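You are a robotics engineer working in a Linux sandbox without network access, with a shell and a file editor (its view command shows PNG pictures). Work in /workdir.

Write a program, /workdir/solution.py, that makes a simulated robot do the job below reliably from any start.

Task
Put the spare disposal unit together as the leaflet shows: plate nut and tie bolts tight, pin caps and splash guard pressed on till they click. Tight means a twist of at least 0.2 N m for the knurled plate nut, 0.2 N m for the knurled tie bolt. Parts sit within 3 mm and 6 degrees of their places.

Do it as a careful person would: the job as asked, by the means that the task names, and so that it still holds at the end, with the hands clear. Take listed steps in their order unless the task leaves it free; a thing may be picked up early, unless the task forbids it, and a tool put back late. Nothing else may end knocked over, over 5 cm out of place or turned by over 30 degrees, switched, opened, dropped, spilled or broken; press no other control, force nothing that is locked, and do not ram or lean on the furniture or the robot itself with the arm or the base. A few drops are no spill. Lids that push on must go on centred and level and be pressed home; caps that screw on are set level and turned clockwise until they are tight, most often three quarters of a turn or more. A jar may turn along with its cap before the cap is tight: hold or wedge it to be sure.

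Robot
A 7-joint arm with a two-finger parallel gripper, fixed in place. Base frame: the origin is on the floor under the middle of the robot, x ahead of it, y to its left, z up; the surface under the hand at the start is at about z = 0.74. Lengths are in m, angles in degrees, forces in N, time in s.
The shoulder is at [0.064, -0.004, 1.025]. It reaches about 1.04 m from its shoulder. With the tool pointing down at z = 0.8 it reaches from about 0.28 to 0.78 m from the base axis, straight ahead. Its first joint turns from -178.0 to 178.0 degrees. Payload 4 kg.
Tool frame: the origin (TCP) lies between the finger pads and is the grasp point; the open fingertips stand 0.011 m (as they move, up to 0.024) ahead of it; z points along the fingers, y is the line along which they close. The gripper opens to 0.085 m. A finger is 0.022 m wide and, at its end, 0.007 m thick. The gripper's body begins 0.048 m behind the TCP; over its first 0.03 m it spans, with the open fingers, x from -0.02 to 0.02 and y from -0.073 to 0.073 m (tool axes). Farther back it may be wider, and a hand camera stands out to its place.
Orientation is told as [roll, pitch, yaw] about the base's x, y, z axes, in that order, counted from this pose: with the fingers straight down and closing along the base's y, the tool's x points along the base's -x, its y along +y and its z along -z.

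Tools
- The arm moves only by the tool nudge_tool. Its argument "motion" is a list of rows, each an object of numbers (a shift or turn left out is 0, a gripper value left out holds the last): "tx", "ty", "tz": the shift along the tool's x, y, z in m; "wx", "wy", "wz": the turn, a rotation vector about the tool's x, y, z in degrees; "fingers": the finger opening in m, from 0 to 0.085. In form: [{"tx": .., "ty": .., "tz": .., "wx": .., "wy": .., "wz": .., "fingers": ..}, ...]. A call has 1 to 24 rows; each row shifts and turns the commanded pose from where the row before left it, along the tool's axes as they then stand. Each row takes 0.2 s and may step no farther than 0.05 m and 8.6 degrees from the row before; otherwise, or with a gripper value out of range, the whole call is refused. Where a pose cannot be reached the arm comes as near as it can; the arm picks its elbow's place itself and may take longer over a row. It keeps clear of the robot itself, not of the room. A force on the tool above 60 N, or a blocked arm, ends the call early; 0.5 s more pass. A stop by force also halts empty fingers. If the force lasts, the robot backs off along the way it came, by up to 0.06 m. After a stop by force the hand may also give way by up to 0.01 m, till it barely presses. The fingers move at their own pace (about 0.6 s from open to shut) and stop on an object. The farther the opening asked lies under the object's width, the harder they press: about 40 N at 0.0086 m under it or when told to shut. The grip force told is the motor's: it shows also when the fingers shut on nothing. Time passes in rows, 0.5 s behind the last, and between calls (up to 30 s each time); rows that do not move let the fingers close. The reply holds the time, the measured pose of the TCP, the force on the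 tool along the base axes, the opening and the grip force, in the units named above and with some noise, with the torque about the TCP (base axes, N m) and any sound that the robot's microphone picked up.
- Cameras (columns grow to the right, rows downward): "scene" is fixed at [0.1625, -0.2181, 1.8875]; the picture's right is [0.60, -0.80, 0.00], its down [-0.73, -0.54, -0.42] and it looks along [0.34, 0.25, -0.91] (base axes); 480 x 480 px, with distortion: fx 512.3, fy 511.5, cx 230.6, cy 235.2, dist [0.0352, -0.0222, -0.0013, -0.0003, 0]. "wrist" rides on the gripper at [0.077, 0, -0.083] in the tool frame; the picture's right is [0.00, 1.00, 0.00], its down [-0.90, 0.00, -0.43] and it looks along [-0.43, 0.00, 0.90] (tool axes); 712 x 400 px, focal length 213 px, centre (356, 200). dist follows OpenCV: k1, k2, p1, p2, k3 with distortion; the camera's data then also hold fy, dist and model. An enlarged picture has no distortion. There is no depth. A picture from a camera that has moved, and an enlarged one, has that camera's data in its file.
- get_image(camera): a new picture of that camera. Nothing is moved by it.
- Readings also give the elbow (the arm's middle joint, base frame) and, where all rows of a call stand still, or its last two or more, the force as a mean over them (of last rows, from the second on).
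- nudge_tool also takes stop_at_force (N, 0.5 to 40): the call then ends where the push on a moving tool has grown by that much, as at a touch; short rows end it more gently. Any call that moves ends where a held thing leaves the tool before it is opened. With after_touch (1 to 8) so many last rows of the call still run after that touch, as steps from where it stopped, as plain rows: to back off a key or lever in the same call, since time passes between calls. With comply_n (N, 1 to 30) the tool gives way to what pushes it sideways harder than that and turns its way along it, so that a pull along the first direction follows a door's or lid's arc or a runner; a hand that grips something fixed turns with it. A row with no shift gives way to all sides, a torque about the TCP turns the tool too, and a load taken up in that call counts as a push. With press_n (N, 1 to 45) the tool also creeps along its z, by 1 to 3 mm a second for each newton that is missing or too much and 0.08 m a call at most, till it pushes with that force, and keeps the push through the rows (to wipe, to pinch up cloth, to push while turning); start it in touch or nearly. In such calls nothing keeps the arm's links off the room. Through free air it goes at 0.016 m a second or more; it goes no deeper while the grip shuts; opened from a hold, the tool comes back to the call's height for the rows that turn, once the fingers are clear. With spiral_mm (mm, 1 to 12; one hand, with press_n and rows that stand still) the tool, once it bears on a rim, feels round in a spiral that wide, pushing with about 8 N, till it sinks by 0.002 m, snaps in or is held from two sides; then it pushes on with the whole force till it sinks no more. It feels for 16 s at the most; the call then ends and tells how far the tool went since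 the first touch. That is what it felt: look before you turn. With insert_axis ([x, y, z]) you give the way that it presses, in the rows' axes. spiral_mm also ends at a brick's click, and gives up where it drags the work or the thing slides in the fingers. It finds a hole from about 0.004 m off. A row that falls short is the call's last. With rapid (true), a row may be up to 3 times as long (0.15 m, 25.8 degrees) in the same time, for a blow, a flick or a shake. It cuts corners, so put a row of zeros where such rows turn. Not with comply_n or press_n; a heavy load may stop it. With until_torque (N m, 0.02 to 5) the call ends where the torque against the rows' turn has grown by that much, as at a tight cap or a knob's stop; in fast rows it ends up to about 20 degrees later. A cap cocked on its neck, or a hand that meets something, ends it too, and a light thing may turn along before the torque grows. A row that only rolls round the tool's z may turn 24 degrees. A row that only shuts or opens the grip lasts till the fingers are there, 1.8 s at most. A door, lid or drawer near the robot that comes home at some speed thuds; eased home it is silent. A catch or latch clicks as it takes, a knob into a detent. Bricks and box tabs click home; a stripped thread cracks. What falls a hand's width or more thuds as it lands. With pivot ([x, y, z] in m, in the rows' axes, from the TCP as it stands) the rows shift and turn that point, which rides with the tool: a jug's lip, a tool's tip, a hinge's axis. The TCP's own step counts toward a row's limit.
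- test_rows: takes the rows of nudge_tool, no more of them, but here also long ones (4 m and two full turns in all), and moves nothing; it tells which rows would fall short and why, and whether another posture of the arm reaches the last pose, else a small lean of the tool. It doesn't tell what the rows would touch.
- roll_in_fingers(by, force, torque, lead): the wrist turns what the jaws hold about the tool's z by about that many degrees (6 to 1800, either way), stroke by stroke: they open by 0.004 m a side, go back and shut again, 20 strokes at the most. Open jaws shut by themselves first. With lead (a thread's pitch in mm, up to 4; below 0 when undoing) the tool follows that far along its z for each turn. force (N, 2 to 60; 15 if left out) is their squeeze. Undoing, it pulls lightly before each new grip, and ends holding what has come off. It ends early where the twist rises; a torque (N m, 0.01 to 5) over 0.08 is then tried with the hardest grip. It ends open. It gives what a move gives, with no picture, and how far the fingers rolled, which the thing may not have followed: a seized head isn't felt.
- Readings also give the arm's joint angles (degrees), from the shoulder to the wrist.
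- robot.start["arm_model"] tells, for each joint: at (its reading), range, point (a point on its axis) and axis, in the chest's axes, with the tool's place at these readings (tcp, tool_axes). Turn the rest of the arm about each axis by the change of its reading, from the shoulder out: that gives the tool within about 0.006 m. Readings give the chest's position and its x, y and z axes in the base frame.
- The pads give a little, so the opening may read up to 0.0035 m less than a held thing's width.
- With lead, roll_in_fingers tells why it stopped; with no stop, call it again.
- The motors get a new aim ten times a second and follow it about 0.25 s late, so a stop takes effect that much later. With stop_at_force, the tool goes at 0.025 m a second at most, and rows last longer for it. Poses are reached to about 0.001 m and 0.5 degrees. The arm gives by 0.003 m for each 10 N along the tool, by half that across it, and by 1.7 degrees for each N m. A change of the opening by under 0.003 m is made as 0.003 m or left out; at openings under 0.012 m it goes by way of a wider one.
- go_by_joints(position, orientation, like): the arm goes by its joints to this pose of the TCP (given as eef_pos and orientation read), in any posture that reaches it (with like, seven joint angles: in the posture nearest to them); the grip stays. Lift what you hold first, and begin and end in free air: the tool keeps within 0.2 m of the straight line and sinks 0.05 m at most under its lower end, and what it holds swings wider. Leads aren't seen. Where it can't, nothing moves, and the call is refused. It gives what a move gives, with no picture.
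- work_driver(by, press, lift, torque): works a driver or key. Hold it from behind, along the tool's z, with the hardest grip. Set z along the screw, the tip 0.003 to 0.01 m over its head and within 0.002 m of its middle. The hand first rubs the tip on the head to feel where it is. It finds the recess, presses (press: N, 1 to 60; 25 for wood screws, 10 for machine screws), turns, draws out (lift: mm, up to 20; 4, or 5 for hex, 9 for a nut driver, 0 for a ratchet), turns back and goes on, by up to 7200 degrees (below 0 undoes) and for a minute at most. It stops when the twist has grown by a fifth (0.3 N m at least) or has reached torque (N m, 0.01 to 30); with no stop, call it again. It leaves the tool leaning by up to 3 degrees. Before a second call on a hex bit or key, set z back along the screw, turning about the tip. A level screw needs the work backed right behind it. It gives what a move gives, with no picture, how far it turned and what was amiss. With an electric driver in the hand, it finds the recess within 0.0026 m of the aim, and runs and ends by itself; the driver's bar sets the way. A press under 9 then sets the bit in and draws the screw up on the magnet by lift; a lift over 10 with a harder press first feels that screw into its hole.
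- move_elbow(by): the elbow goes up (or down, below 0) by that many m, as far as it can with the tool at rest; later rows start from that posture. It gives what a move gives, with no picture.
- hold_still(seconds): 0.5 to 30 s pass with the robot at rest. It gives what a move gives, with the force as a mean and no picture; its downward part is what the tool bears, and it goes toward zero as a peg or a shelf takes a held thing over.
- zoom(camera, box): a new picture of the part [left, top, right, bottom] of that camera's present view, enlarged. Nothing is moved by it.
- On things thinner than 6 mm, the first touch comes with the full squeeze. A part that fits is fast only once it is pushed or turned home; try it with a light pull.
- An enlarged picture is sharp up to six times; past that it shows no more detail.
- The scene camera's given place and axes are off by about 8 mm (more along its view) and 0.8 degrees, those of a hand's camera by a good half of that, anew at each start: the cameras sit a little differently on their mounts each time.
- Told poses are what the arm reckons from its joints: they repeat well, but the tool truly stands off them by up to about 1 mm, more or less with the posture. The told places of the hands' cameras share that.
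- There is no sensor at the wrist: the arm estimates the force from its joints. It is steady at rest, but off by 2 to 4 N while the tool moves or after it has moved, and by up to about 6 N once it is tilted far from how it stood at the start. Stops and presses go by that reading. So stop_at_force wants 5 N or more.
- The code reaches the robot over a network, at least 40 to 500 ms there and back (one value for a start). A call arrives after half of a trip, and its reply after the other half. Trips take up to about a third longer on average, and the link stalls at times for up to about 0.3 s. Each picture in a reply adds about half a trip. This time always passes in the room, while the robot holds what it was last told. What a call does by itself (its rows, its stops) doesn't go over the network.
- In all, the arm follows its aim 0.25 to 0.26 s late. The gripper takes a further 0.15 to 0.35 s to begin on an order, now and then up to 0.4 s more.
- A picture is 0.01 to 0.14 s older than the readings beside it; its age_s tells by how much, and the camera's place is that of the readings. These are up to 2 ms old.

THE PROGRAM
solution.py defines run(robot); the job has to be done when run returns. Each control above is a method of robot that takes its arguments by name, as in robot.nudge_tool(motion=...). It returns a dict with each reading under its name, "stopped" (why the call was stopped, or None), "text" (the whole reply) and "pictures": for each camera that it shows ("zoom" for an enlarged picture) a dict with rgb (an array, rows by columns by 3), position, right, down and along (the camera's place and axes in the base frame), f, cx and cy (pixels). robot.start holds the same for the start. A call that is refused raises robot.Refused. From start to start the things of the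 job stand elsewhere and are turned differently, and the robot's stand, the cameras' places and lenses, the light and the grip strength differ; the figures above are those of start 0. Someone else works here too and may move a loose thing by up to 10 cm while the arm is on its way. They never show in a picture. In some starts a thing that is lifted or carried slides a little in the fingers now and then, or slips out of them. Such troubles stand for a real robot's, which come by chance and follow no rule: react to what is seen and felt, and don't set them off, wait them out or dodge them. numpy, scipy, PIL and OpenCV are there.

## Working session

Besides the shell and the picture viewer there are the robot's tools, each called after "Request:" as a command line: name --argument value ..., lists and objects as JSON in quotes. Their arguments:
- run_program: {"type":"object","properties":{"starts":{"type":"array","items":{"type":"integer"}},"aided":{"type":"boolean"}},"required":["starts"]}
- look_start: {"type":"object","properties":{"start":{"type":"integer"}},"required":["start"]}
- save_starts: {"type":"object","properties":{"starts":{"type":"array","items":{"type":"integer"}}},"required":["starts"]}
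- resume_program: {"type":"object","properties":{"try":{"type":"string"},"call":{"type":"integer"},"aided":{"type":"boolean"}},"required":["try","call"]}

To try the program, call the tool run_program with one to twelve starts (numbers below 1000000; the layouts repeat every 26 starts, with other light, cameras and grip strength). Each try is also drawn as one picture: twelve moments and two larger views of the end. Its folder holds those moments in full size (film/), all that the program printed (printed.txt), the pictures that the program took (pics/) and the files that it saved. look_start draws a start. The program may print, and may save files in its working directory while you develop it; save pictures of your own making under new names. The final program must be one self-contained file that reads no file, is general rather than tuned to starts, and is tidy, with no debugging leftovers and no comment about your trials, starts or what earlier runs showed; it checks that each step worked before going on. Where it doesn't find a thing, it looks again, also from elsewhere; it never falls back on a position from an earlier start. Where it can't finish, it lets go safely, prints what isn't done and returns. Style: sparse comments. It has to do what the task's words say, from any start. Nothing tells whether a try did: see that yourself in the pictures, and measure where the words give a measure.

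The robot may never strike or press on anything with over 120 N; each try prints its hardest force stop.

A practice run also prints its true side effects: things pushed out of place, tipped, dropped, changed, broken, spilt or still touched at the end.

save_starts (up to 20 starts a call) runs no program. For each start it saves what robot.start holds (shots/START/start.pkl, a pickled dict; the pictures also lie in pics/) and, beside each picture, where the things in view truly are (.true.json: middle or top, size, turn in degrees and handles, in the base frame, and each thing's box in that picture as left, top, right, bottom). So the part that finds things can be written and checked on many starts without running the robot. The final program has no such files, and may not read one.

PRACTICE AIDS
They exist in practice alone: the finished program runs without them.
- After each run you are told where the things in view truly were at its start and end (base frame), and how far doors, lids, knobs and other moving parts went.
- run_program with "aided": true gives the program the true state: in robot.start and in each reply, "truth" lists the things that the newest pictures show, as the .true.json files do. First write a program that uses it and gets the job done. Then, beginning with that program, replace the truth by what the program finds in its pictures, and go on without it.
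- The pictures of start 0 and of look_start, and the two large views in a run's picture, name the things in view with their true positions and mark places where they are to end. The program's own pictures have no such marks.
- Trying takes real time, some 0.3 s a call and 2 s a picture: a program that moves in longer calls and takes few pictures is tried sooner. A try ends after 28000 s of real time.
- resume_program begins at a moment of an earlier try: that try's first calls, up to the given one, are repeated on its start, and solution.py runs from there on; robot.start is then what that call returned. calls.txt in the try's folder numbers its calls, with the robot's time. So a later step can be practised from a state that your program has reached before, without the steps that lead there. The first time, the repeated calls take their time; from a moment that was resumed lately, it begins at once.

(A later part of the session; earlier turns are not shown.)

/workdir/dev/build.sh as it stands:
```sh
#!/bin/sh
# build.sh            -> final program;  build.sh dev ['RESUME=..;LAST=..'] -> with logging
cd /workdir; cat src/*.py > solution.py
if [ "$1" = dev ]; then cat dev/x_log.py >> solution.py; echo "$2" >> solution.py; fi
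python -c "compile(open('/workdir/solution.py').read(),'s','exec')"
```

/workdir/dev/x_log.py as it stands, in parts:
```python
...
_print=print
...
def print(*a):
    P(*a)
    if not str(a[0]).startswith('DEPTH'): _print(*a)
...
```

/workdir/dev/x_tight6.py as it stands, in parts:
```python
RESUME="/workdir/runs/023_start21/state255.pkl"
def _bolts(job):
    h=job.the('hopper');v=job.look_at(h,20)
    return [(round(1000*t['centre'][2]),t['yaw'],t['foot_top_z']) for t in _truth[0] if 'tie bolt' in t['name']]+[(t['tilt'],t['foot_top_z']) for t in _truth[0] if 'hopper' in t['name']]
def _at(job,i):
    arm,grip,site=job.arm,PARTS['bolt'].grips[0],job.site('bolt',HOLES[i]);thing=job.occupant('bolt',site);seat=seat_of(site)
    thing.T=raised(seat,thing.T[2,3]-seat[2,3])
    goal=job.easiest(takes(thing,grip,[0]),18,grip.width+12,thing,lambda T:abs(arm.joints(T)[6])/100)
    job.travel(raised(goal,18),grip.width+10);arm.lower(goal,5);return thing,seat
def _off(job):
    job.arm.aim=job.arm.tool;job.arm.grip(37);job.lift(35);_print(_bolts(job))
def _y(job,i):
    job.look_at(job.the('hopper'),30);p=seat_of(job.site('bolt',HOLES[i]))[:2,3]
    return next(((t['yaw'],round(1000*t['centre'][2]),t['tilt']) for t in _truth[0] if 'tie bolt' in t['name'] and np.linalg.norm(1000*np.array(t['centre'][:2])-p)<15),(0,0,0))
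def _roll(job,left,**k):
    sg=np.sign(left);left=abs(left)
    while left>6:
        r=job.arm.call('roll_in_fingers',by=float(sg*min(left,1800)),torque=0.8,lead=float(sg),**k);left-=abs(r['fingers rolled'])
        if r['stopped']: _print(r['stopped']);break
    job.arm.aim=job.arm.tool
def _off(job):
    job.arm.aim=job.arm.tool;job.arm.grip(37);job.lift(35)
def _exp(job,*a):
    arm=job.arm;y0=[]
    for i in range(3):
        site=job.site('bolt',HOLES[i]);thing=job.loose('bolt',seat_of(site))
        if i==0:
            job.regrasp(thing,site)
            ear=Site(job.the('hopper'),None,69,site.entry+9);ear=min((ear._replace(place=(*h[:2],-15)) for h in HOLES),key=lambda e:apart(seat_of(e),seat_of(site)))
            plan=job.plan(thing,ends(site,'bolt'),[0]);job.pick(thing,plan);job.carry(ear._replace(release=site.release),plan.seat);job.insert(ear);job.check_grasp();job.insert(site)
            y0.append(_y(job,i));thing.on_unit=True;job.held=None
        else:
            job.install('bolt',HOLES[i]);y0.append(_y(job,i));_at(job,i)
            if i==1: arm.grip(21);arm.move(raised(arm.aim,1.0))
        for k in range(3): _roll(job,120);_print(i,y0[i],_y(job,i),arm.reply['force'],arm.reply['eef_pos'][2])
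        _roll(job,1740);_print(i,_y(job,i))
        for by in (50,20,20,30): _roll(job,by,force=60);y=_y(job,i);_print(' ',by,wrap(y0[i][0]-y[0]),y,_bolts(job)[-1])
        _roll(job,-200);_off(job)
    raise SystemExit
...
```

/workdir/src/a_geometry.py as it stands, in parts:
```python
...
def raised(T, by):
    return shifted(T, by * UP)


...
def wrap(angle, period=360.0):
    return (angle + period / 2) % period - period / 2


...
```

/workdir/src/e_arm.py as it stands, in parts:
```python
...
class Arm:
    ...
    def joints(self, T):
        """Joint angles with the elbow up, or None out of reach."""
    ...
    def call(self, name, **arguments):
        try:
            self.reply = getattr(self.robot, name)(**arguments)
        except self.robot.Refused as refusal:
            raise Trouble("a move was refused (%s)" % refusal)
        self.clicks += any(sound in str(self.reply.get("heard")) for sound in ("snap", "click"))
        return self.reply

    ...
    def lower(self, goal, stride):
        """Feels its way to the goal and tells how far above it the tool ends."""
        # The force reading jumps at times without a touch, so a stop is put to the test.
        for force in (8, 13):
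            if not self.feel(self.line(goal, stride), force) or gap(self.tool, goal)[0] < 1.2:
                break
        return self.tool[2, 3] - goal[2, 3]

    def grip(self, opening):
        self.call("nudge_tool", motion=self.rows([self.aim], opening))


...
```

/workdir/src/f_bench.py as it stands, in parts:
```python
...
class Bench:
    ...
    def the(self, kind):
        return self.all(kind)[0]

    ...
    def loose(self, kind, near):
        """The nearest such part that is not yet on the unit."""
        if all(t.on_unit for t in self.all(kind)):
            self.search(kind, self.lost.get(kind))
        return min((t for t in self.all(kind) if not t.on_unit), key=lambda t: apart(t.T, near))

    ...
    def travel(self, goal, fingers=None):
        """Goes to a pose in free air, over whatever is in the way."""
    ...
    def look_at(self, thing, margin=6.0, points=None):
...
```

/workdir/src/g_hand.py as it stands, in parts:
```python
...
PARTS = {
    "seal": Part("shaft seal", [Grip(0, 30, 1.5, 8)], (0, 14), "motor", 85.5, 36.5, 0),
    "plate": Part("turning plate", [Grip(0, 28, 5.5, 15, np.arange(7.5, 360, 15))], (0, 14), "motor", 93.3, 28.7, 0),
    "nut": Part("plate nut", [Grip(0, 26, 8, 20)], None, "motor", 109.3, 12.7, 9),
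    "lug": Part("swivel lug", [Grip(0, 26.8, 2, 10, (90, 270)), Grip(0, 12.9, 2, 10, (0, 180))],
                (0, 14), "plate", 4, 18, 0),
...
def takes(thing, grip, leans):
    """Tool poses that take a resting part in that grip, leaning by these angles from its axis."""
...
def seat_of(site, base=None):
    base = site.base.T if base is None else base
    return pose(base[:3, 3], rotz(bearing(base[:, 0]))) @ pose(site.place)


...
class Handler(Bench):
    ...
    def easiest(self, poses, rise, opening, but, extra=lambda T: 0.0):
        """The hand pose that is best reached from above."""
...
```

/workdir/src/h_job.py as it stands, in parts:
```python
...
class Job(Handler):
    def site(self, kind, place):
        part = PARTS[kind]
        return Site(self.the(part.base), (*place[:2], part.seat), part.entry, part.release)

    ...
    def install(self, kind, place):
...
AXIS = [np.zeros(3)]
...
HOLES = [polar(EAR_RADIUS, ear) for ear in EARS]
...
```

```bash
cd /workdir/dev; python - <<'E'
s=open('x_tight6.py').read()
i=s.index("def _exp")
s=s[:i]+'''def _exp(job,*a):
    arm=job.arm;arm.aim=arm.tool;site=job.site('bolt',HOLES[0]);thing=job.loose('bolt',seat_of(site));thing.T=seat_of(site);thing.on_unit=True
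    _at(job,0);total=-144;last=-161
    def now():
        nonlocal total,last
        y=_y(job,0);total+=wrap(last-y[0]);last=y[0];return total
    for s in range(12):
        arm.call('nudge_tool',motion=[dict(fingers=0.033)]);j=arm.reply['joint angles'][6]
        if j<-60: arm.call('nudge_tool',motion=[dict(wz=-10)]*12+[{}]*2)
        arm.call('nudge_tool',motion=[dict(fingers=0.0)]);out=[]
        for k in range(20):
            r=arm.call('nudge_tool',motion=[dict(wz=2,tz=.0000056)]);out.append(r['torque'][2])
        _print(now(),f'{np.mean(out):.3f} sd {np.std(out):.3f}',_bolts(job)[-1],r['force'])
    raise SystemExit
Job.carry_out=_exp
'''
open('x_tight7.py','w').write(s)
E
./build.sh dev "$(cat x_tight7.py)"
```

```text
(no output)
```

Request:
resume_program --try "029_start21" --call 335 --aided true

```text
start 21: the program ran to its end; ended at 1315 s after 297 calls; force stops 0; side effects: wd bolt2 is still touched; picture: runs/030_start21/film.png
truly, at the start (base frame, m): shaft seal middle [0.374, 0.303, 0.744], turned -93.0 degrees; turning plate middle [0.409, 0.081, 0.751], turned -13.0 degrees; swivel lug middle [0.479, 0.374, 0.745], turned -18.0 degrees; swivel lug middle [0.572, 0.259, 0.745], turned 164.0 degrees; slotted ring middle [0.504, 0.491, 0.757], turned 170.0 degrees; green gasket middle [0.654, 0.427, 0.755], turned -78.0 degrees; black hopper middle [0.632, -0.102, 0.783], turned -87.0 degrees; mounting ring middle [0.459, -0.309, 0.744], turned -62.0 degrees; knurled plate nut middle [0.739, 0.103, 0.75], turned -80.0 degrees; splash guard middle [0.759, -0.283, 0.748], turned -176.0 degrees; red pin cap middle [0.717, 0.162, 0.745], turned -103.0 degrees; red pin cap middle [0.632, 0.305, 0.745], turned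 -64.0 degrees; knurled tie bolt middle [0.443, -0.204, 0.748], turned -83.0 degrees; knurled tie bolt middle [0.494, -0.182, 0.748], turned -177.0 degrees; knurled tie bolt middle [0.49, -0.077, 0.748], turned 51.0 degrees; bolt block middle [0.43, -0.1, 0.76], turned -90.0 degrees
truly, at the end (base frame, m): turning plate middle [0.576, 0.1, 0.844], turned -90.0 degrees; swivel lug middle [0.575, 0.069, 0.842], turned 89.0 degrees; slotted ring middle [0.575, 0.1, 0.842], turned 134.0 degrees; green gasket middle [0.575, 0.101, 0.848], turned -112.0 degrees; black hopper middle [0.561, 0.099, 0.897], turned -90.0 degrees; mounting ring middle [0.459, -0.309, 0.744], turned -62.0 degrees; knurled plate nut middle [0.575, 0.1, 0.859], turned -91.0 degrees; splash guard middle [0.759, -0.283, 0.748], turned -176.0 degrees; red pin cap middle [0.576, 0.069, 0.853], turned -112.0 degrees; knurled tie bolt middle [0.443, -0.204, 0.748], turned -83.0 degrees; knurled tie bolt middle [0.494, -0.182, 0.748], turned -177.0 degrees; knurled tie bolt middle [0.614, 0.03, 0.879], turned -179.0 degrees; disposal unit motor middle [0.562, 0.095, 0.802], turned -91.0 degrees; bolt block middle [0.43, -0.1, 0.76], turned -90.0 degrees; ring rest middle [0.654, 0.425, 0.746], turned -79.0 degrees; leaflet middle [0.847, 0.402, 0.873], turned -91.0 degrees
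-104.0 -0.028 sd 0.054 (0, [0.851, 0.937]) [0.6, 1.0, 1.2]
-64.0 -0.011 sd 0.062 (0, [0.851, 0.937]) [0.5, 1.9, 0.1]
-24.0 -0.065 sd 0.075 (0, [0.851, 0.937]) [-0.1, 0.8, -0.6]
16.0 -0.028 sd 0.108 (0, [0.851, 0.937]) [0.6, 1.3, 0.2]
56.0 -0.059 sd 0.070 (1, [0.85, 0.939]) [-0.2, 1.4, -0.1]
96.0 -0.042 sd 0.067 (1, [0.85, 0.941]) [0.6, 1.8, -0.4]
135.0 0.080 sd 0.128 (2, [0.85, 0.942]) [0.0, 0.5, -0.5]
163.0 0.225 sd 0.110 (2, [0.85, 0.942]) [-0.2, 1.7, -0.6]
187.0 0.320 sd 0.093 (2, [0.849, 0.943]) [1.0, 1.9, -1.0]
204.0 0.267 sd 0.092 (2, [0.849, 0.944]) [1.2, 0.7, 0.4]
218.0 0.260 sd 0.076 (2, [0.849, 0.944]) [1.1, 1.2, -0.3]
234.0 0.264 sd 0.096 (3, [0.849, 0.945]) [0.4, 1.6, 0.1]
```

```bash
cd /workdir/dev; python - <<'E'
s=open('x_tight6.py').read().replace('state255','state35')
i=s.index("def _exp")
s=s[:i]+'''def _exp(job,*a):
    arm=job.arm
    job.install('nut',AXIS[0]);thing=job.the('nut');grip=PARTS['nut'].grips[0]
    def ny():
        job.look_at(job.the('motor'),10);return [(t['yaw'],t['foot_top_z']) for t in _truth[0] if 'nut' in t['name']]
    _print('nut',ny())
    goal=job.easiest(takes(thing,grip,[0]),18,grip.width+12,thing,lambda T:abs(arm.joints(T)[6])/100)
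    job.travel(raised(goal,18),grip.width+10);arm.lower(goal,5)
    for k in range(5):
        r=arm.call('roll_in_fingers',by=1800,torque=.35,lead=1.5);_print(r['fingers rolled'],r['stopped'],ny())
        if r['stopped']: break
    r=arm.call('roll_in_fingers',by=120,torque=.8,lead=1.5,force=60);_print(r['fingers rolled'],r['stopped'],r.get('heard'),ny())
    _off(job)
    job.install('gasket',AXIS[0]);job.install('hopper',AXIS[0]);job.install('bolt',HOLES[0])
    y0=_y(job,0);_at(job,0);_roll(job,2100)
    for by in (50,20,30,40,40,40,40,40,60,60,120): _roll(job,by,force=60);y=_y(job,0);_print(' ',by,wrap(y0[0]-y[0]),y,_bolts(job)[-1])
    _off(job)
    raise SystemExit
Job.carry_out=_exp
'''
open('x_tight8.py','w').write(s)
E
./build.sh dev "$(cat x_tight8.py)"; python - <<'E'
import json,glob
for f in glob.glob('/workdir/shots/0/pics/*.true.json')+glob.glob('/workdir/start0/pics/*.json'):
    d=json.load(open(f));print(f,str(d)[:300] if isinstance(d,list) else list(d))
    s=json.dumps(d)
    import re;print(re.findall(r'.{60}(?:place|end|goal|target).{100}',s)[:5])
E
```

```text
/workdir/shots/0/pics/000_wrist.true.json ['time_s', 'things']
[]
/workdir/shots/0/pics/000_scene.true.json ['time_s', 'things']
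[]
/workdir/start0/pics/000_wrist.json ['position', 'right', 'down', 'along', 'f', 'cx', 'cy', 'age_s']
[]
/workdir/start0/pics/000_scene.json ['position', 'right', 'down', 'along', 'f', 'cx', 'cy', 'fy', 'dist', 'model', 'age_s']
[]
```

Request:
resume_program --try "023_start21" --call 35 --aided true

```text
start 21: the program ran to its end; ended at 802 s after 159 calls; force stops 0; side effects: none; picture: runs/031_start21/film.png
truly, at the start (base frame, m): shaft seal middle [0.374, 0.303, 0.744], turned -93.0 degrees; turning plate middle [0.409, 0.081, 0.751], turned -13.0 degrees; swivel lug middle [0.479, 0.374, 0.745], turned -18.0 degrees; swivel lug middle [0.572, 0.259, 0.745], turned 164.0 degrees; slotted ring middle [0.504, 0.491, 0.757], turned 170.0 degrees; green gasket middle [0.654, 0.427, 0.755], turned -78.0 degrees; black hopper middle [0.632, -0.102, 0.783], turned -87.0 degrees; mounting ring middle [0.459, -0.309, 0.744], turned -62.0 degrees; knurled plate nut middle [0.739, 0.103, 0.75], turned -80.0 degrees; splash guard middle [0.759, -0.283, 0.748], turned -176.0 degrees; red pin cap middle [0.717, 0.162, 0.745], turned -103.0 degrees; red pin cap middle [0.632, 0.305, 0.745], turned -64.0 degrees; knurled tie bolt middle [0.443, -0.204, 0.748], turned -83.0 degrees; knurled tie bolt middle [0.494, -0.182, 0.748], turned -177.0 degrees; knurled tie bolt middle [0.49, -0.077, 0.748], turned 51.0 degrees; bolt block middle [0.43, -0.1, 0.76], turned -90.0 degrees
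truly, at the end (base frame, m): shaft seal middle [0.374, 0.303, 0.744], turned -93.0 degrees; turning plate middle [0.409, 0.081, 0.751], turned -13.0 degrees; swivel lug middle [0.479, 0.374, 0.745], turned -18.0 degrees; swivel lug middle [0.572, 0.259, 0.745], turned 164.0 degrees; slotted ring middle [0.504, 0.491, 0.757], turned 170.0 degrees; green gasket middle [0.573, 0.101, 0.848], turned -123.0 degrees; black hopper middle [0.561, 0.099, 0.896], turned -90.0 degrees; mounting ring middle [0.459, -0.309, 0.744], turned -62.0 degrees; knurled plate nut middle [0.575, 0.1, 0.859], turned -80.0 degrees; splash guard middle [0.759, -0.283, 0.748], turned -176.0 degrees; red pin cap middle [0.717, 0.162, 0.745], turned -103.0 degrees; red pin cap middle [0.632, 0.305, 0.745], turned -64.0 degrees; knurled tie bolt middle [0.615, 0.031, 0.879], turned -57.0 degrees; disposal unit motor middle [0.561, 0.095, 0.802], turned -90.0 degrees; bolt block middle [0.43, -0.1, 0.76], turned -90.0 degrees
nut [(-79.0, [0.858, 0.878])]
920.0 None [(79.0, [0.854, 0.874])]
720.0 None [(77.0, [0.851, 0.871])]
501.0 the twist at the wrist rose to the torque asked for [(-79.0, [0.849, 0.869])]
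120.0 None None [(-80.0, [0.849, 0.869])]
  50 -10.0 (169.0, 880, 0) (0, [0.851, 0.937])
  20 10.0 (149.0, 880, 0) (0, [0.851, 0.937])
  30 40.0 (119.0, 880, 0) (0, [0.851, 0.938])
  40 80.0 (79.0, 879, 0) (1, [0.85, 0.94])
  40 119.0 (40.0, 879, 0) (1, [0.85, 0.941])
  40 143.0 (16.0, 879, 0) (2, [0.85, 0.941])
  40 161.0 (-2.0, 879, 0) (2, [0.85, 0.942])
  40 173.0 (-14.0, 879, 0) (2, [0.85, 0.942])
  60 -174.0 (-27.0, 879, 0) (2, [0.849, 0.943])
  60 -168.0 (-33.0, 879, 0) (2, [0.849, 0.943])
  120 -144.0 (-57.0, 879, 0) (2, [0.849, 0.944])
```

```bash
cd /workdir; ls; ls src dev keep; wc -l src/*.py; cat dev/build.sh
```

```text
dev
keep
mont.py
pics
runs
shots
solution.py
src
start0
dev:
X0.npy
ba0.py
bolts.pkl
build.sh
cal8.pkl
drops.py
ed.py
exp1.py
exp2.py
lib.py
meas.py
meas2.py
meas3.py
ov.sh
sh.sh
sheet.py
t1.py
t2.py
t_drop.py
t_find.py
t_insp.py
t_leaf.py
t_plan.py
t_reach.py
t_roll.py
t_stock.py
t_surv.py
t_turn.py
tr.sh
x_cal.py
x_drop.py
x_hand.py
x_log.py
x_over.py
x_survey.py
x_tight.py
x_tight2.py
x_tight3.py
x_tight4.py
x_tight5.py
x_tight6.py
x_tight7.py
x_tight8.py

keep:
src_018
src_020
src_021
src_023

src:
a_geometry.py
b_parts.py
c_fit.py
d_find.py
e_arm.py
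f_bench.py
g_hand.py
h_job.py
  186 src/a_geometry.py
  174 src/b_parts.py
  202 src/c_fit.py
  239 src/d_find.py
  182 src/e_arm.py
  304 src/f_bench.py
  381 src/g_hand.py
  157 src/h_job.py
 1825 total
#!/bin/sh
# build.sh            -> final program;  build.sh dev ['RESUME=..;LAST=..'] -> with logging
cd /workdir; cat src/*.py > solution.py
if [ "$1" = dev ]; then cat dev/x_log.py >> solution.py; echo "$2" >> solution.py; fi
python -c "compile(open('/workdir/solution.py').read(),'s','exec')"
```

```bash
cd /workdir; cat src/a_geometry.py src/b_parts.py src/c_fit.py
```

```text
"""Puts the spare disposal unit together. Lengths are in mm and angles in degrees."""
import contextlib
import itertools
import math
import re
from collections import defaultdict, namedtuple
from functools import cached_property

import cv2
import numpy as np
from scipy import ndimage
from scipy.spatial.transform import Rotation

UP = np.array([0.0, 0.0, 1.0])
DOWN = np.diag([-1.0, 1.0, -1.0])


# ---------------------------------------------------------------- poses

def rot(vector):
    return cv2.Rodrigues(np.radians(np.asarray(vector, float)))[0]


def rotz(angle):
    return rot([0, 0, angle])


def rotvec(R):
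    return Rotation.from_matrix(R).as_rotvec(degrees=True)


def pose(p=(0, 0, 0), R=np.eye(3)):
    T = np.eye(4)
    T[:3, :3], T[:3, 3] = R, p
    return T


def inv(T):
    return pose(-T[:3, :3].T @ T[:3, 3], T[:3, :3].T)


def apply(T, points):
    return np.asarray(points, float) @ T[:3, :3].T + T[:3, 3]


def shifted(T, by):
    return pose(T[:3, 3] + by, T[:3, :3])


def raised(T, by):
    return shifted(T, by * UP)


def unit(v):
    return v / (np.linalg.norm(v, axis=-1, keepdims=True) + 1e-12)


def bearing(v):
    return math.degrees(math.atan2(v[1], v[0]))


def polar(radius, angle, z=0.0):
    return np.array([radius * math.cos(math.radians(angle)), radius * math.sin(math.radians(angle)), z])


def wrap(angle, period=360.0):
    return (angle + period / 2) % period - period / 2


def tilt_of(T):
    return math.degrees(math.acos(np.clip(T[2, 2], -1, 1)))


def apart(A, B):
    """Level distance between two poses."""
    return float(np.linalg.norm(A[:2, 3] - B[:2, 3]))


# ---------------------------------------------------------------- shapes

class Shape:
    """Upright tubes and boxes, and the edges that a camera sees on them."""

    def __init__(self, spacing):
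        self.spacing = spacing
        self.points, self.tangents = np.zeros((0, 3)), np.zeros((0, 3))
        self.tubes, self.boxes, self.barrels = [], [], []

    def add(self, points, tangents):
        self.points = np.vstack([self.points, points])
        self.tangents = np.vstack([self.tangents, tangents])
        return self

    def count(self, length, least):
        return max(least, int(length / self.spacing))

    def circle(self, r, z, at=(0, 0)):
        a = np.linspace(0, 2 * np.pi, self.count(6.3 * r, 16), endpoint=False)
        return self.add(np.c_[at[0] + r * np.cos(a), at[1] + r * np.sin(a), z + 0 * a],
                        np.c_[-np.sin(a), np.cos(a), 0 * a])

    def line(self, a, b):
        a, b = np.asarray(a, float), np.asarray(b, float)
        n = self.count(np.linalg.norm(b - a), 2)
        return self.add(a + np.outer((np.arange(n) + 0.5) / n, b - a), np.tile(unit(b - a), (n, 1)))

    def tube(self, r0, r1, z0, z1, at=(0, 0), rims=True):
        self.tubes.append((np.array([at[0], at[1]], float), r0, r1, z0, z1))
        self.barrels.append((np.array([at[0], at[1]], float), r1, z0, z1))
        if rims:
            for r, z in itertools.product((r0, r1) if r0 else (r1,), (z0, z1)):
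                self.circle(r, z, at)
        return self

    def bevelled(self, r0, r1, z0, z1, inner=0.0, outer=0.0):
        """A tube whose inner and outer edges are chamfered."""
        self.tube(r0 + inner, r1, z0 + outer, z1 - outer, rims=False)
        self.tubes.append((np.zeros(2), r0 + inner, r1 - outer, z0, z1))
        self.tubes.append((np.zeros(2), r0, r1 - outer, z0 + inner, z1 - inner))
        rims = {(r1, z0 + outer), (r1, z1 - outer), (r1 - outer, z1)}
        if r0:
            rims |= {(r0, z0 + inner), (r0, z1 - inner), (r0 + inner, z1)}
        for r, z in sorted(rims):
            self.circle(r, z)
        return self

    def box(self, x, y, z, turn=0.0, edges=True, lean=0.0):
        R = rotz(turn) @ rot([-lean, 0, 0])
        low, high = np.array([x, y, z], float).T
        self.boxes.append((R, low, high))
        if edges:
            for a, b in itertools.combinations(itertools.product(x, y, z), 2):
                if sum(p != q for p, q in zip(a, b)) == 1:
                    self.line(R @ a, R @ b)
        return self

    @cached_property
    def ball(self):
        """Middle and radius of a ball that holds the solids."""
        corners = [np.r_[at, 0] + polar(r, a, z) for at, _, r, *ends in self.tubes for z in ends
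                   for a in range(0, 360, 45)]
        corners += [R @ c for R, low, high in self.boxes for c in itertools.product(*zip(low, high))]
        middle = (np.min(corners, axis=0) + np.max(corners, axis=0)) / 2
        return middle, np.linalg.norm(corners - middle, axis=1).max()

    def edges(self, eye):
        """Edge points and tangents, with the outlines of the barrels as seen from the eye."""
        points, tangents = [self.points], [self.tangents]
        for at, r, z0, z1 in self.barrels:
            away = eye[:2] - at
            spread = math.degrees(math.acos(min(1.0, r / (np.linalg.norm(away) + 1e-9))))
            n = self.count(z1 - z0, 2)
            for side in (-spread, spread) if spread > 15 else ():
                foot = at + polar(r, bearing(away) + side)[:2]
                points.append(np.c_[np.tile(foot, (n, 1)), z0 + (np.arange(n) + 0.5) / n * (z1 - z0)])
                tangents.append(np.tile(UP, (n, 1)))
        return np.vstack(points), np.vstack(tangents)

    def hides(self, points, eye, grow):
        """Which points the solids, grown by that much, hide from the eye."""
        ray = eye - points + 1e-9
        hidden = np.zeros(len(points), bool)
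        for at, r0, r1, z0, z1 in self.tubes:
            t = np.sort((np.array([[z0 - grow], [z1 + grow]]) - points[:, 2]) / ray[:, 2], axis=0).clip(0, 1)
            p, d = points[:, :2] - at, ray[:, :2]
            nearest = np.clip(-(p * d).sum(1) / (d * d).sum(1), t[0], t[1])
            near, a, b = (np.linalg.norm(p + d * s[:, None], axis=1) for s in (nearest, t[0], t[1]))
            hidden |= (t[1] > t[0]) & (near < r1 + grow) & (np.maximum(a, b) > (r0 - grow if r0 else -1))
        for R, low, high in self.boxes:
            p, d = points @ R, ray @ R + 1e-9
            a, b = (low - grow - p) / d, (high + grow - p) / d
            hidden |= np.minimum(a, b).max(1).clip(0, 1) < np.maximum(a, b).min(1).clip(0, 1)
        return hidden

    def distance(self, points):
        """Signed distance of each point from the solids."""
        gaps = []
        for at, r0, r1, z0, z1 in self.tubes:
            r = np.linalg.norm(points[:, :2] - at, axis=1)
            gaps.append(np.c_[np.maximum(r - r1, r0 - r) if r0 else r - r1,
                              np.maximum(points[:, 2] - z1, z0 - points[:, 2])])
        for R, low, high in self.boxes:
            gaps.append(np.maximum(low - points @ R, points @ R - high))
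        return np.min([np.linalg.norm(g.clip(0), axis=1) + g.max(1).clip(None, 0) for g in gaps], axis=0)


# ---------------------------------------------------------------- the parts

TABLE = 740.0
EARS = (30, 150, 270)
EAR_RADIUS = 80.0
PIN_RADIUS = 31.0
BLOCK_HOLES = (0, -60, 60)


def motor_shape():
    s = Shape(2.5).tube(52, 61.6, 0, 103.4, rims=False).tube(53.5, 61.6, 100, 105, rims=False)
    s.tube(0, 60, 0, 86.2, rims=False).box((50, 96), (-17, 17), (52, 86), -30, edges=False)
    s.barrels.clear()
    s.tube(0, 4.95, 86, 121, rims=False)
    s.circle(61.55, 105).circle(53.47, 105).circle(52, 103.35).circle(52, 86.35).circle(4, 122)
    for ear in EARS:
        R = rotz(ear)
        s.box((61, 88.9), (-9.85, 9.85), (88.1, 105), ear).circle(3.7, 105, polar(EAR_RADIUS, ear))
        for side in (1, -1):
            s.box((64.75, 72), sorted((3.75 * side, 9.85 * side)), (105, 119), ear, edges=False)
            s.box((64.75, 72), sorted((6.2 * side, 9.85 * side)), (105, 123.8), ear, edges=False)
            prong = [(3.75 * side, 105), (3.75 * side, 119), (6.2 * side, 123.8), (9.85 * side, 123.8),
                     (9.85 * side, 105)]
            for a, b in zip(prong, prong[1:]):
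                s.line(R @ (64.75, *a), R @ (72, *a))
                for x in (64.75, 72):
                    s.line(R @ (x, *a), R @ (x, *b))
    return s


def plate_shape():
    s = Shape(2.0).tube(5.3, 44.7, 0, 4, rims=False).tube(6.2, 14, 3, 15, rims=False)
    s.circle(44.7, 0.3).circle(44.6, 4).circle(14, 4).circle(13.9, 15).circle(6.25, 15)
    for side in (0, 180):
        s.tube(0, 2.95, 4, 21.2, polar(PIN_RADIUS, side), rims=False).circle(2.15, 22, polar(PIN_RADIUS, side))
        for dot in range(50, 131, 20):
            s.circle(2, 4, polar(36.1, side + dot))
    return s


def nut_shape():
    s = Shape(1.0).tube(0, 12.5, 0, 17.5, rims=False).tube(0, 10.8, 0, 20, rims=False)
    s.barrels = [(np.zeros(2), 12.95, 1, 17.5)]
    return s.circle(12.7, 0.4).circle(12.83, 17.8).circle(10.92, 20).circle(6, 0)


def cap_shape():
    s = Shape(0.8).tube(0, 7, 0.9, 10.1, rims=False).tube(0, 6.1, 0.9, 11, rims=False).tube(4.05, 6.1, 0, 1, rims=False)
    del s.barrels[1:]
    for r, z in ((3.15, 0.9), (4.05, 0), (7, 0.9), (7, 7.25), (7, 7.8), (7, 10.1), (6.1, 11)):
        s.circle(r, z)
    return s


def slotted_shape():
    s = Shape(2.5).bevelled(47.5, 51.45, 0, 35, 0.6, 0.6)
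    s.spacing = 5.0
    for slot, r in itertools.product(range(0, 360, 15), (47.3, 51.55)):
        corners = [rotz(slot) @ (r, y, z) for y, z in ((-1.8, 9), (1.8, 9), (1.8, 26), (-1.8, 26), (-1.8, 9))]
        for a, b in zip(corners, corners[1:]):
            s.line(a, b)
    return s


def hopper_shape():
    s = Shape(2.5).tube(52.3, 60.75, 0, 50, rims=False).tube(38.2, 60.75, 48, 54, rims=False)
    s.tube(38.2, 42.95, 53, 85.7, rims=False)
    s.circle(60.75, 0.2).circle(60.75, 54).circle(42.95, 54).circle(42.85, 85.7).circle(38.2, 85.7)
    for ear in EARS:
        s.box((59.7, 90.85), (-10.7, 10.7), (48, 54), ear).circle(3.85, 54, polar(EAR_RADIUS, ear))
        s.box((60, 71), (-2.7, 2.7), (0, 48), ear)
    return s


def guard_shape():
    s = Shape(2.5).tube(43.3, 48.45, 0.3, 15.6, rims=False).tube(22.8, 48, 11.5, 16, rims=False)
    s.barrels.pop()
    s.circle(48.45, 0.3).circle(48.45, 15.6).circle(22, 14.9).circle(22, 12.3).circle(45, 0.3)
    for slit, y in itertools.product(range(0, 360, 45), (-0.7, 0.7)):
        s.line(rotz(slit) @ (23, y, 16), rotz(slit) @ (40, y, 16))
    return s


def bolt_shape():
    s = Shape(1.5).tube(0, 2.92, 1.4, 16.5, rims=False).tube(0, 2.75, 16.5, 69, rims=False)
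    s.tube(0, 6.95, 69, 75).tube(0, 12.35, 75, 86.7).tube(0, 11, 80, 88, rims=False).circle(11, 88)
    return s.circle(1.7, 0).circle(1.65, 0).circle(1.6, 0)


def block_shape():
    s = Shape(3.0).box((-85, 85), (-25, 25), (0, 40))
    for x in BLOCK_HOLES:
        s.circle(3.7, 40, (x, 0))
    return s


def rack_shape():
    s = Shape(3.0)
    for side in (0, 180):
        s.box((-75, 75), (26, 34), (0, 12), side).box((62, 72), (-26, 26), (0, 4), side, edges=False)
    return s


def leaflet_shape():
    s, R = Shape(6.0), rot([-30, 0, 0])
    s.box((-215, 215), (0, 12), (0, 308), edges=False, lean=30)
    for depth in (30, 60, 90, 120):
        s.box((-215, 215), (depth, 165), (0, 1.7 * depth), edges=False)
    for height in (0, 97, 186, 308):
        s.line(R @ (-215, 0, height), R @ (215, 0, height))
    for x in (-215, 215):
        s.line((x, 0, 0), R @ (x, 0, 308))
    return s


SHAPES = {
    "motor": motor_shape(),
    "seal": Shape(1.2).bevelled(5.35, 15, 0, 8, 1, 0.6),
    "plate": plate_shape(),
    "nut": nut_shape(),
    "lug": Shape(1.0).box((-6.45, 6.45), (-13.4, 13.4), (0.1, 9.85)).circle(3.5, 9.85),
    "cap": cap_shape(),
    "ring": slotted_shape(),
    "gasket": Shape(2.5).tube(52, 62, 0.5, 5.2),
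    "hopper": hopper_shape(),
    "bolt": bolt_shape(),
    "mount": Shape(2.5).bevelled(43.65, 55.6, 0, 9, 1, 0),
    "guard": guard_shape(),
    "block": block_shape(),
    "rack": rack_shape(),
    "leaflet": leaflet_shape(),
}
HEAD = Shape(1.5).tube(0, 12.35, 74, 88)
OUTLET = Shape(1.5).tube(0, 14, 62, 88, rims=False).tube(0, 16.5, 88, 96)
OUTLET_PLACE = pose([0, 0, 69], rotz(-30) @ rot([0, 90, 0]))


# ---------------------------------------------------------------- the hand

MOUNT = pose([76.9, 0, -82.9], rot([-20, -20, 88.37]))


def finger_tip(opening):
    """How far the fingertips stand ahead of the TCP; they swing on links."""
    return math.sqrt(57.5 ** 2 - (opening / 2 - 5.7) ** 2) - 33.1


def finger_shape(opening):
    s, y, tip = Shape(3.0), opening / 2, finger_tip(opening)
    for side in (0, 180):
        s.box((-11, 11), (y, y + 8), (tip - 38, tip - 3.5), side, edges=False)
        s.box((-8.7, 8.7), (y, y + 8), (tip - 38, tip), side, edges=False)
        s.box((-8, 8), (y + 4, y + 15), (tip - 38, tip - 7), side, edges=False)
        s.box((-20, 20), (y + 2, y + 34), (tip - 90, tip - 38), side, edges=False)
    return s


def hand_balls(opening):
    """Balls (x, y, z, radius) that make up the hand, in the tool's frame."""
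    y, tip = opening / 2, finger_tip(opening)
    finger = [(x, y + out, tip - up, 0) for x in (-11, -5.5, 0, 5.5, 11) for out in (0, 7.5)
              for up in (0, 6, 14, 24, 36)]
    finger += [(x, y + 7.5, tip - up, 5) for x in (-3, 3) for up in (13, 20, 28, 36)]
    for x in (-8, 8):
        finger += [(x, y + 8, tip - 45, 10), (x, y + 25, tip - 51, 11), (x, y / 2 + 43, tip / 2 - 63, 14),
                   (x, 60, -75, 15), (x, y / 2 + 10, tip / 2 - 62, 14)]
    body = [(0, 0, -100, 42), (0, 0, -135, 45), *((*polar(30, a, -96), 13) for a in range(0, 360, 45))]
    body += [(0, 0, -back, 55) for back in (180, 225, 270, 310)]
    plug = [(-out, side, -87, 4.5) for out in (40, 46, 52) for side in (-13, -6.5, 0, 6.5, 13)]
    plug += [(-45, side, -back, 13) for side in (-7, 7) for back in (97, 108, 120)]
    cameras = [(82, 0, -95, 30), (50, 0, -110, 22), *((58, side, -152, 24) for side in (-28, 0, 28))]
    return np.vstack([finger, np.array(finger) * [1, -1, 1, 1], body, plug, cameras])


# ---------------------------------------------------------------- fitting shapes to pictures

def camera_pose(picture):
    R = np.column_stack([picture["right"], picture["down"], picture["along"]])
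    return pose(1000 * np.asarray(picture["position"]), Rotation.from_matrix(R).as_matrix())


def sample(image, uv):
    uv = np.asarray(uv, np.float32)
    return cv2.remap(image, uv[..., 0], uv[..., 1], cv2.INTER_LINEAR, borderMode=cv2.BORDER_REPLICATE)


def edge_field(tone):
    """Doubled edge direction at each pixel, of unit length where the edge is crisp."""
    gx, gy = (cv2.Sobel(tone, cv2.CV_32F, *order, scale=1 / 8) for order in ((1, 0), (0, 1)))
    xx, yy, xy = (gx * gx).sum(2), (gy * gy).sum(2), (gx * gy).sum(2)
    return np.dstack([xx - yy, 2 * xy]) / (xx + yy + 0.2 ** 2)[..., None]


def doubled(normals):
    return np.c_[normals[:, 0] ** 2 - normals[:, 1] ** 2, 2 * normals[:, 0] * normals[:, 1]]


class View:
    """A picture, its camera, and the things that are known to stand in its way."""

    def __init__(self, picture, correction=np.eye(4), tool=None, screens=()):
        self.rgb = np.asarray(picture["rgb"], np.uint8)
        self.f, self.centre = picture["f"], np.array([picture["cx"], picture["cy"]]) - 0.5
        self.told = camera_pose(picture)
        self.camera = self.told @ correction
        self.tool, self.screens = tool, list(screens)
        self.tone = cv2.GaussianBlur(np.sqrt(self.rgb.astype(np.float32) + 8), (0, 0), 0.8)
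        self.field = edge_field(self.tone)

    def project(self, points):
        q = apply(inv(self.camera), points)
        return self.f * q[..., :2] / np.maximum(q[..., 2:], 1.0) + self.centre

    def covers(self, uv, margin=3):
        return ((uv > margin) & (uv < np.array(self.rgb.shape[1::-1]) - 1 - margin)).all(-1)

    def on_level(self, uv, z):
        """Where the rays of these pixels meet the level z."""
        uv = np.asarray(uv, float)
        rays = np.concatenate([(uv - self.centre) / self.f, np.ones_like(uv[..., :1])], -1) @ self.camera[:3, :3].T
        return self.camera[:3, 3] + rays * (z - self.camera[2, 3]) / rays[..., 2:]

    def screened(self, points):
        eye, hidden = self.camera[:3, 3], np.zeros(len(points), bool)
        rays = unit(points - eye)
        for shape, T, grow in self.screens:
            middle, radius = apply(T, shape.ball[0]) - eye, shape.ball[1] + 2
            near = ~hidden & (middle @ middle - (rays @ middle) ** 2 < radius ** 2)
            if near.any():
                hidden[near] = shape.hides(apply(inv(T), points[near]), apply(inv(T), eye), grow)
        return hidden

    def outline(self, shape, T):
        """The visible edge points of a shape: places, pixels and normals in the picture."""
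        eye = apply(inv(T), self.camera[:3, 3])
        local, tangents = shape.edges(eye)
        points = apply(T, local)
        uv = self.project(points)
        keep = self.covers(uv) & ~shape.hides(local, eye, -0.15) & ~self.screened(points)
        along = unit(self.project(points + 0.1 * tangents @ T[:3, :3].T) - uv)
        return points[keep], uv[keep], (along[:, ::-1] * [1, -1])[keep]

    def contrast(self, uv, normals, reach):
        """Edge strength at each pixel step from -reach to reach along the normals."""
        lines = uv[:, None] + normals[:, None] * np.arange(-reach - 0.5, reach + 1)[:, None]
        aside = (normals[:, ::-1] * [1, -1])[:, None]
        profile = sum(sample(self.tone, lines + s * aside) for s in (-1.5, 0, 1.5)) / 3
        return np.linalg.norm(np.diff(profile, axis=1), axis=2)

    def match(self, uv, normals, reach):
        """Offset and firmness of the likeliest edge near each predicted pixel."""
        g = self.contrast(uv, normals, reach + 4)
        a, b, c = g[:, 3:-5], g[:, 4:-4], g[:, 5:-3]
        crisp = (b - 0.8 * np.minimum(g[:, :-8], g[:, 8:])).clip(0) * ((b >= a) & (b > c))
        firm = crisp ** 2 / (crisp ** 2 + 0.16 ** 2)
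        steps = np.arange(-reach, reach + 1)
        rows = np.arange(len(uv))
        best = (firm * crisp ** 0.25 * np.exp(-1.5 * (steps / reach) ** 2)).argmax(1)
        a, b, c = a[rows, best], b[rows, best], c[rows, best]
        return steps[best] + np.clip(0.5 * (c - a) / (2 * b - a - c + 1e-6), -0.5, 0.5), firm[rows, best]

    def slopes(self, points, normals):
        """Pixels along the normal for each mm that a point moves."""
        q = apply(inv(self.camera), points)
        return self.f / q[:, 2:] * np.c_[normals, -(normals * q[:, :2]).sum(1) / q[:, 2]] @ self.camera[:3, :3].T


def nudged(T, step, pivot):
    """T shifted by step[:3] and turned by step[3:] about the pivot."""
    R = rot(step[3:])
    return pose(pivot + step[:3] - R @ pivot, R) @ T


def edge_equations(view, shape, T, reach):
    """Edge points, their slopes, how far off they are seen, and their weights."""
    points, uv, normals = view.outline(shape, T)
    if len(points) < 8:
        return points[:0], points[:0], np.zeros(0), np.zeros(0)
    offsets, firm = view.match(uv, normals, reach)
    weights = firm / (1 + (3 * offsets / reach) ** 2) ** 2 * min(1.0, 100 / len(points))
    return points, view.slopes(points, normals), offsets, weights


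def edges_seen(view, shape, T, within=None):
    """The normals of a shape's visible edges, and how firmly each shows within so many pixels or a third of a mm."""
    within = within or max(1.5, 0.35 * view.f / np.linalg.norm(T[:3, 3] - view.camera[:3, 3]))
    _, uv, normals = view.outline(shape, T)
    if len(uv) < 12:
        return normals, np.zeros(len(uv))
    offsets, firm = view.match(uv, normals, math.ceil(within))
    return normals, firm * (np.abs(offsets) < within)


def shown(view, shape, T, within=None):
    """The share of a shape's visible edges that show in the picture."""
    seen = edges_seen(view, shape, T, within)[1]
    return float(seen.sum()) / max(len(seen), 60)


def evidence(view, shape, T):
    """As shown, but low unless the edges of every direction show."""
    normals, seen = edges_seen(view, shape, T)
    shares = np.linalg.solve(normals.T @ normals + np.eye(2), normals.T @ (normals * seen[:, None]))
    return min(seen.sum() / max(len(seen), 60), np.linalg.eigvals(shares).real.min() + 0.1)


def scan(view, shape, poses, span, step, plane=np.eye(3)[:2]):
    """The best of these poses, each tried at shifts of up to span in that plane."""
    steps = np.arange(-round(span / step), round(span / step) + 1) * step
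    shifts = np.array(list(itertools.product(steps, steps))) @ plane
    best, field = (-1.0, poses[0]), None
    for T in poses:
        points, uv, normals = view.outline(shape, T)
        if len(points) < 16:
            continue
        some = slice(None, None, len(uv) // 250 + 1)
        q = apply(inv(view.camera), points[some]) + (shifts @ view.camera[:3, :3])[:, None]
        if field is None:
            field = cv2.GaussianBlur(view.field, (0, 0), max(0.6 * step * view.f / q[..., 2].mean(), 0.5))
        moved = view.f * q[..., :2] / q[..., 2:] + view.centre
        scores = (sample(field, moved) * doubled(normals[some])).sum((1, 2)) / (moved.shape[1] + 20)
        if scores.max() > best[0]:
            best = scores.max(), shifted(T, shifts[scores.argmax()])
    return best[1]


def fit(views, shape, T, sigma, reaches=(6, 4, 3, 2, 2), axes=np.eye(3), pivot=None):
    """Pulls a pose onto the edges; sigma tells how freely it shifts and turns along the axes."""
    pivot = T[:3, 3] if pivot is None else pivot
    stiffness = np.diag(1 / np.square(np.maximum(sigma, 1e-4)))
    total = np.zeros(6)
    for reach in reaches:
        H, g = stiffness.copy(), -stiffness @ total
        for view in views:
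            points, slopes, offsets, weights = edge_equations(view, shape, T, reach)
            J = np.c_[slopes @ axes, np.radians(np.cross(points - pivot, slopes)) @ axes]
            H += J.T @ (J * weights[:, None])
            g += J.T @ (weights * offsets)
        step = np.linalg.solve(H, g)
        total += step
        T = nudged(T, np.r_[axes @ step[:3], axes @ step[3:]], pivot)
        pivot = pivot + axes @ step[:3]
    return T


def solve_mount(views, sightings):
    """The hand camera's true offset and the motor's pose, from where each view saw it."""
    correction, T = np.eye(4), sightings[0]
    marks = np.array([polar(60, a, 105) for a in EARS])
    seen = [apply(inv(v.camera) @ S, marks) for v, S in zip(views, sightings)]
    T = pose([*T[:2, 3], TABLE], rotz(bearing(T[:, 0])))
    stiffness = np.diag(1 / np.square([6, 6, 6, 0.6, 0.6, 0.6, 50, 50, 0.4, 1e-3, 1e-3, 20]))
    for reach in (0, 0, 0, 7, 5, 3, 2, 2, 2):
        H = stiffness.copy()
        g = -stiffness @ np.r_[correction[:3, 3], rotvec(correction[:3, :3]), 0, 0, T[2, 3] - TABLE, 0, 0, 0]
        for view, local in zip(views, seen):
            view.camera = view.told @ correction
            if reach:
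                points, slopes, offsets, weights = edge_equations(view, SHAPES["motor"], T, reach)
            else:
                points, slopes = np.repeat(apply(T, marks), 3, axis=0), np.tile(np.eye(3), (3, 1))
                offsets, weights = (apply(view.camera, local) - apply(T, marks)).ravel(), np.ones(9)
            R, eye = view.camera[:3, :3], view.camera[:3, 3]
            J = np.c_[-slopes @ R, -np.radians(np.cross(points - eye, slopes)) @ R,
                      slopes, np.radians(np.cross(points - T[:3, 3], slopes))]
            Hv, gv = J.T @ (J * weights[:, None]), J.T @ (weights * offsets)
            # Each view may be off by itself, as the arm's reckoning is.
            own = Hv[:, :6] @ np.linalg.inv(Hv[:6, :6] + np.diag(1 / np.square([0.25] * 3 + [0.05] * 3)))
            H += Hv - own @ Hv[:6]
            g += gv - own @ gv[:6]
        step = np.linalg.solve(H, g)
        correction = correction @ pose(step[:3], rot(step[3:6]))
        T = nudged(T, step[6:], T[:3, 3])
    return correction, T
```

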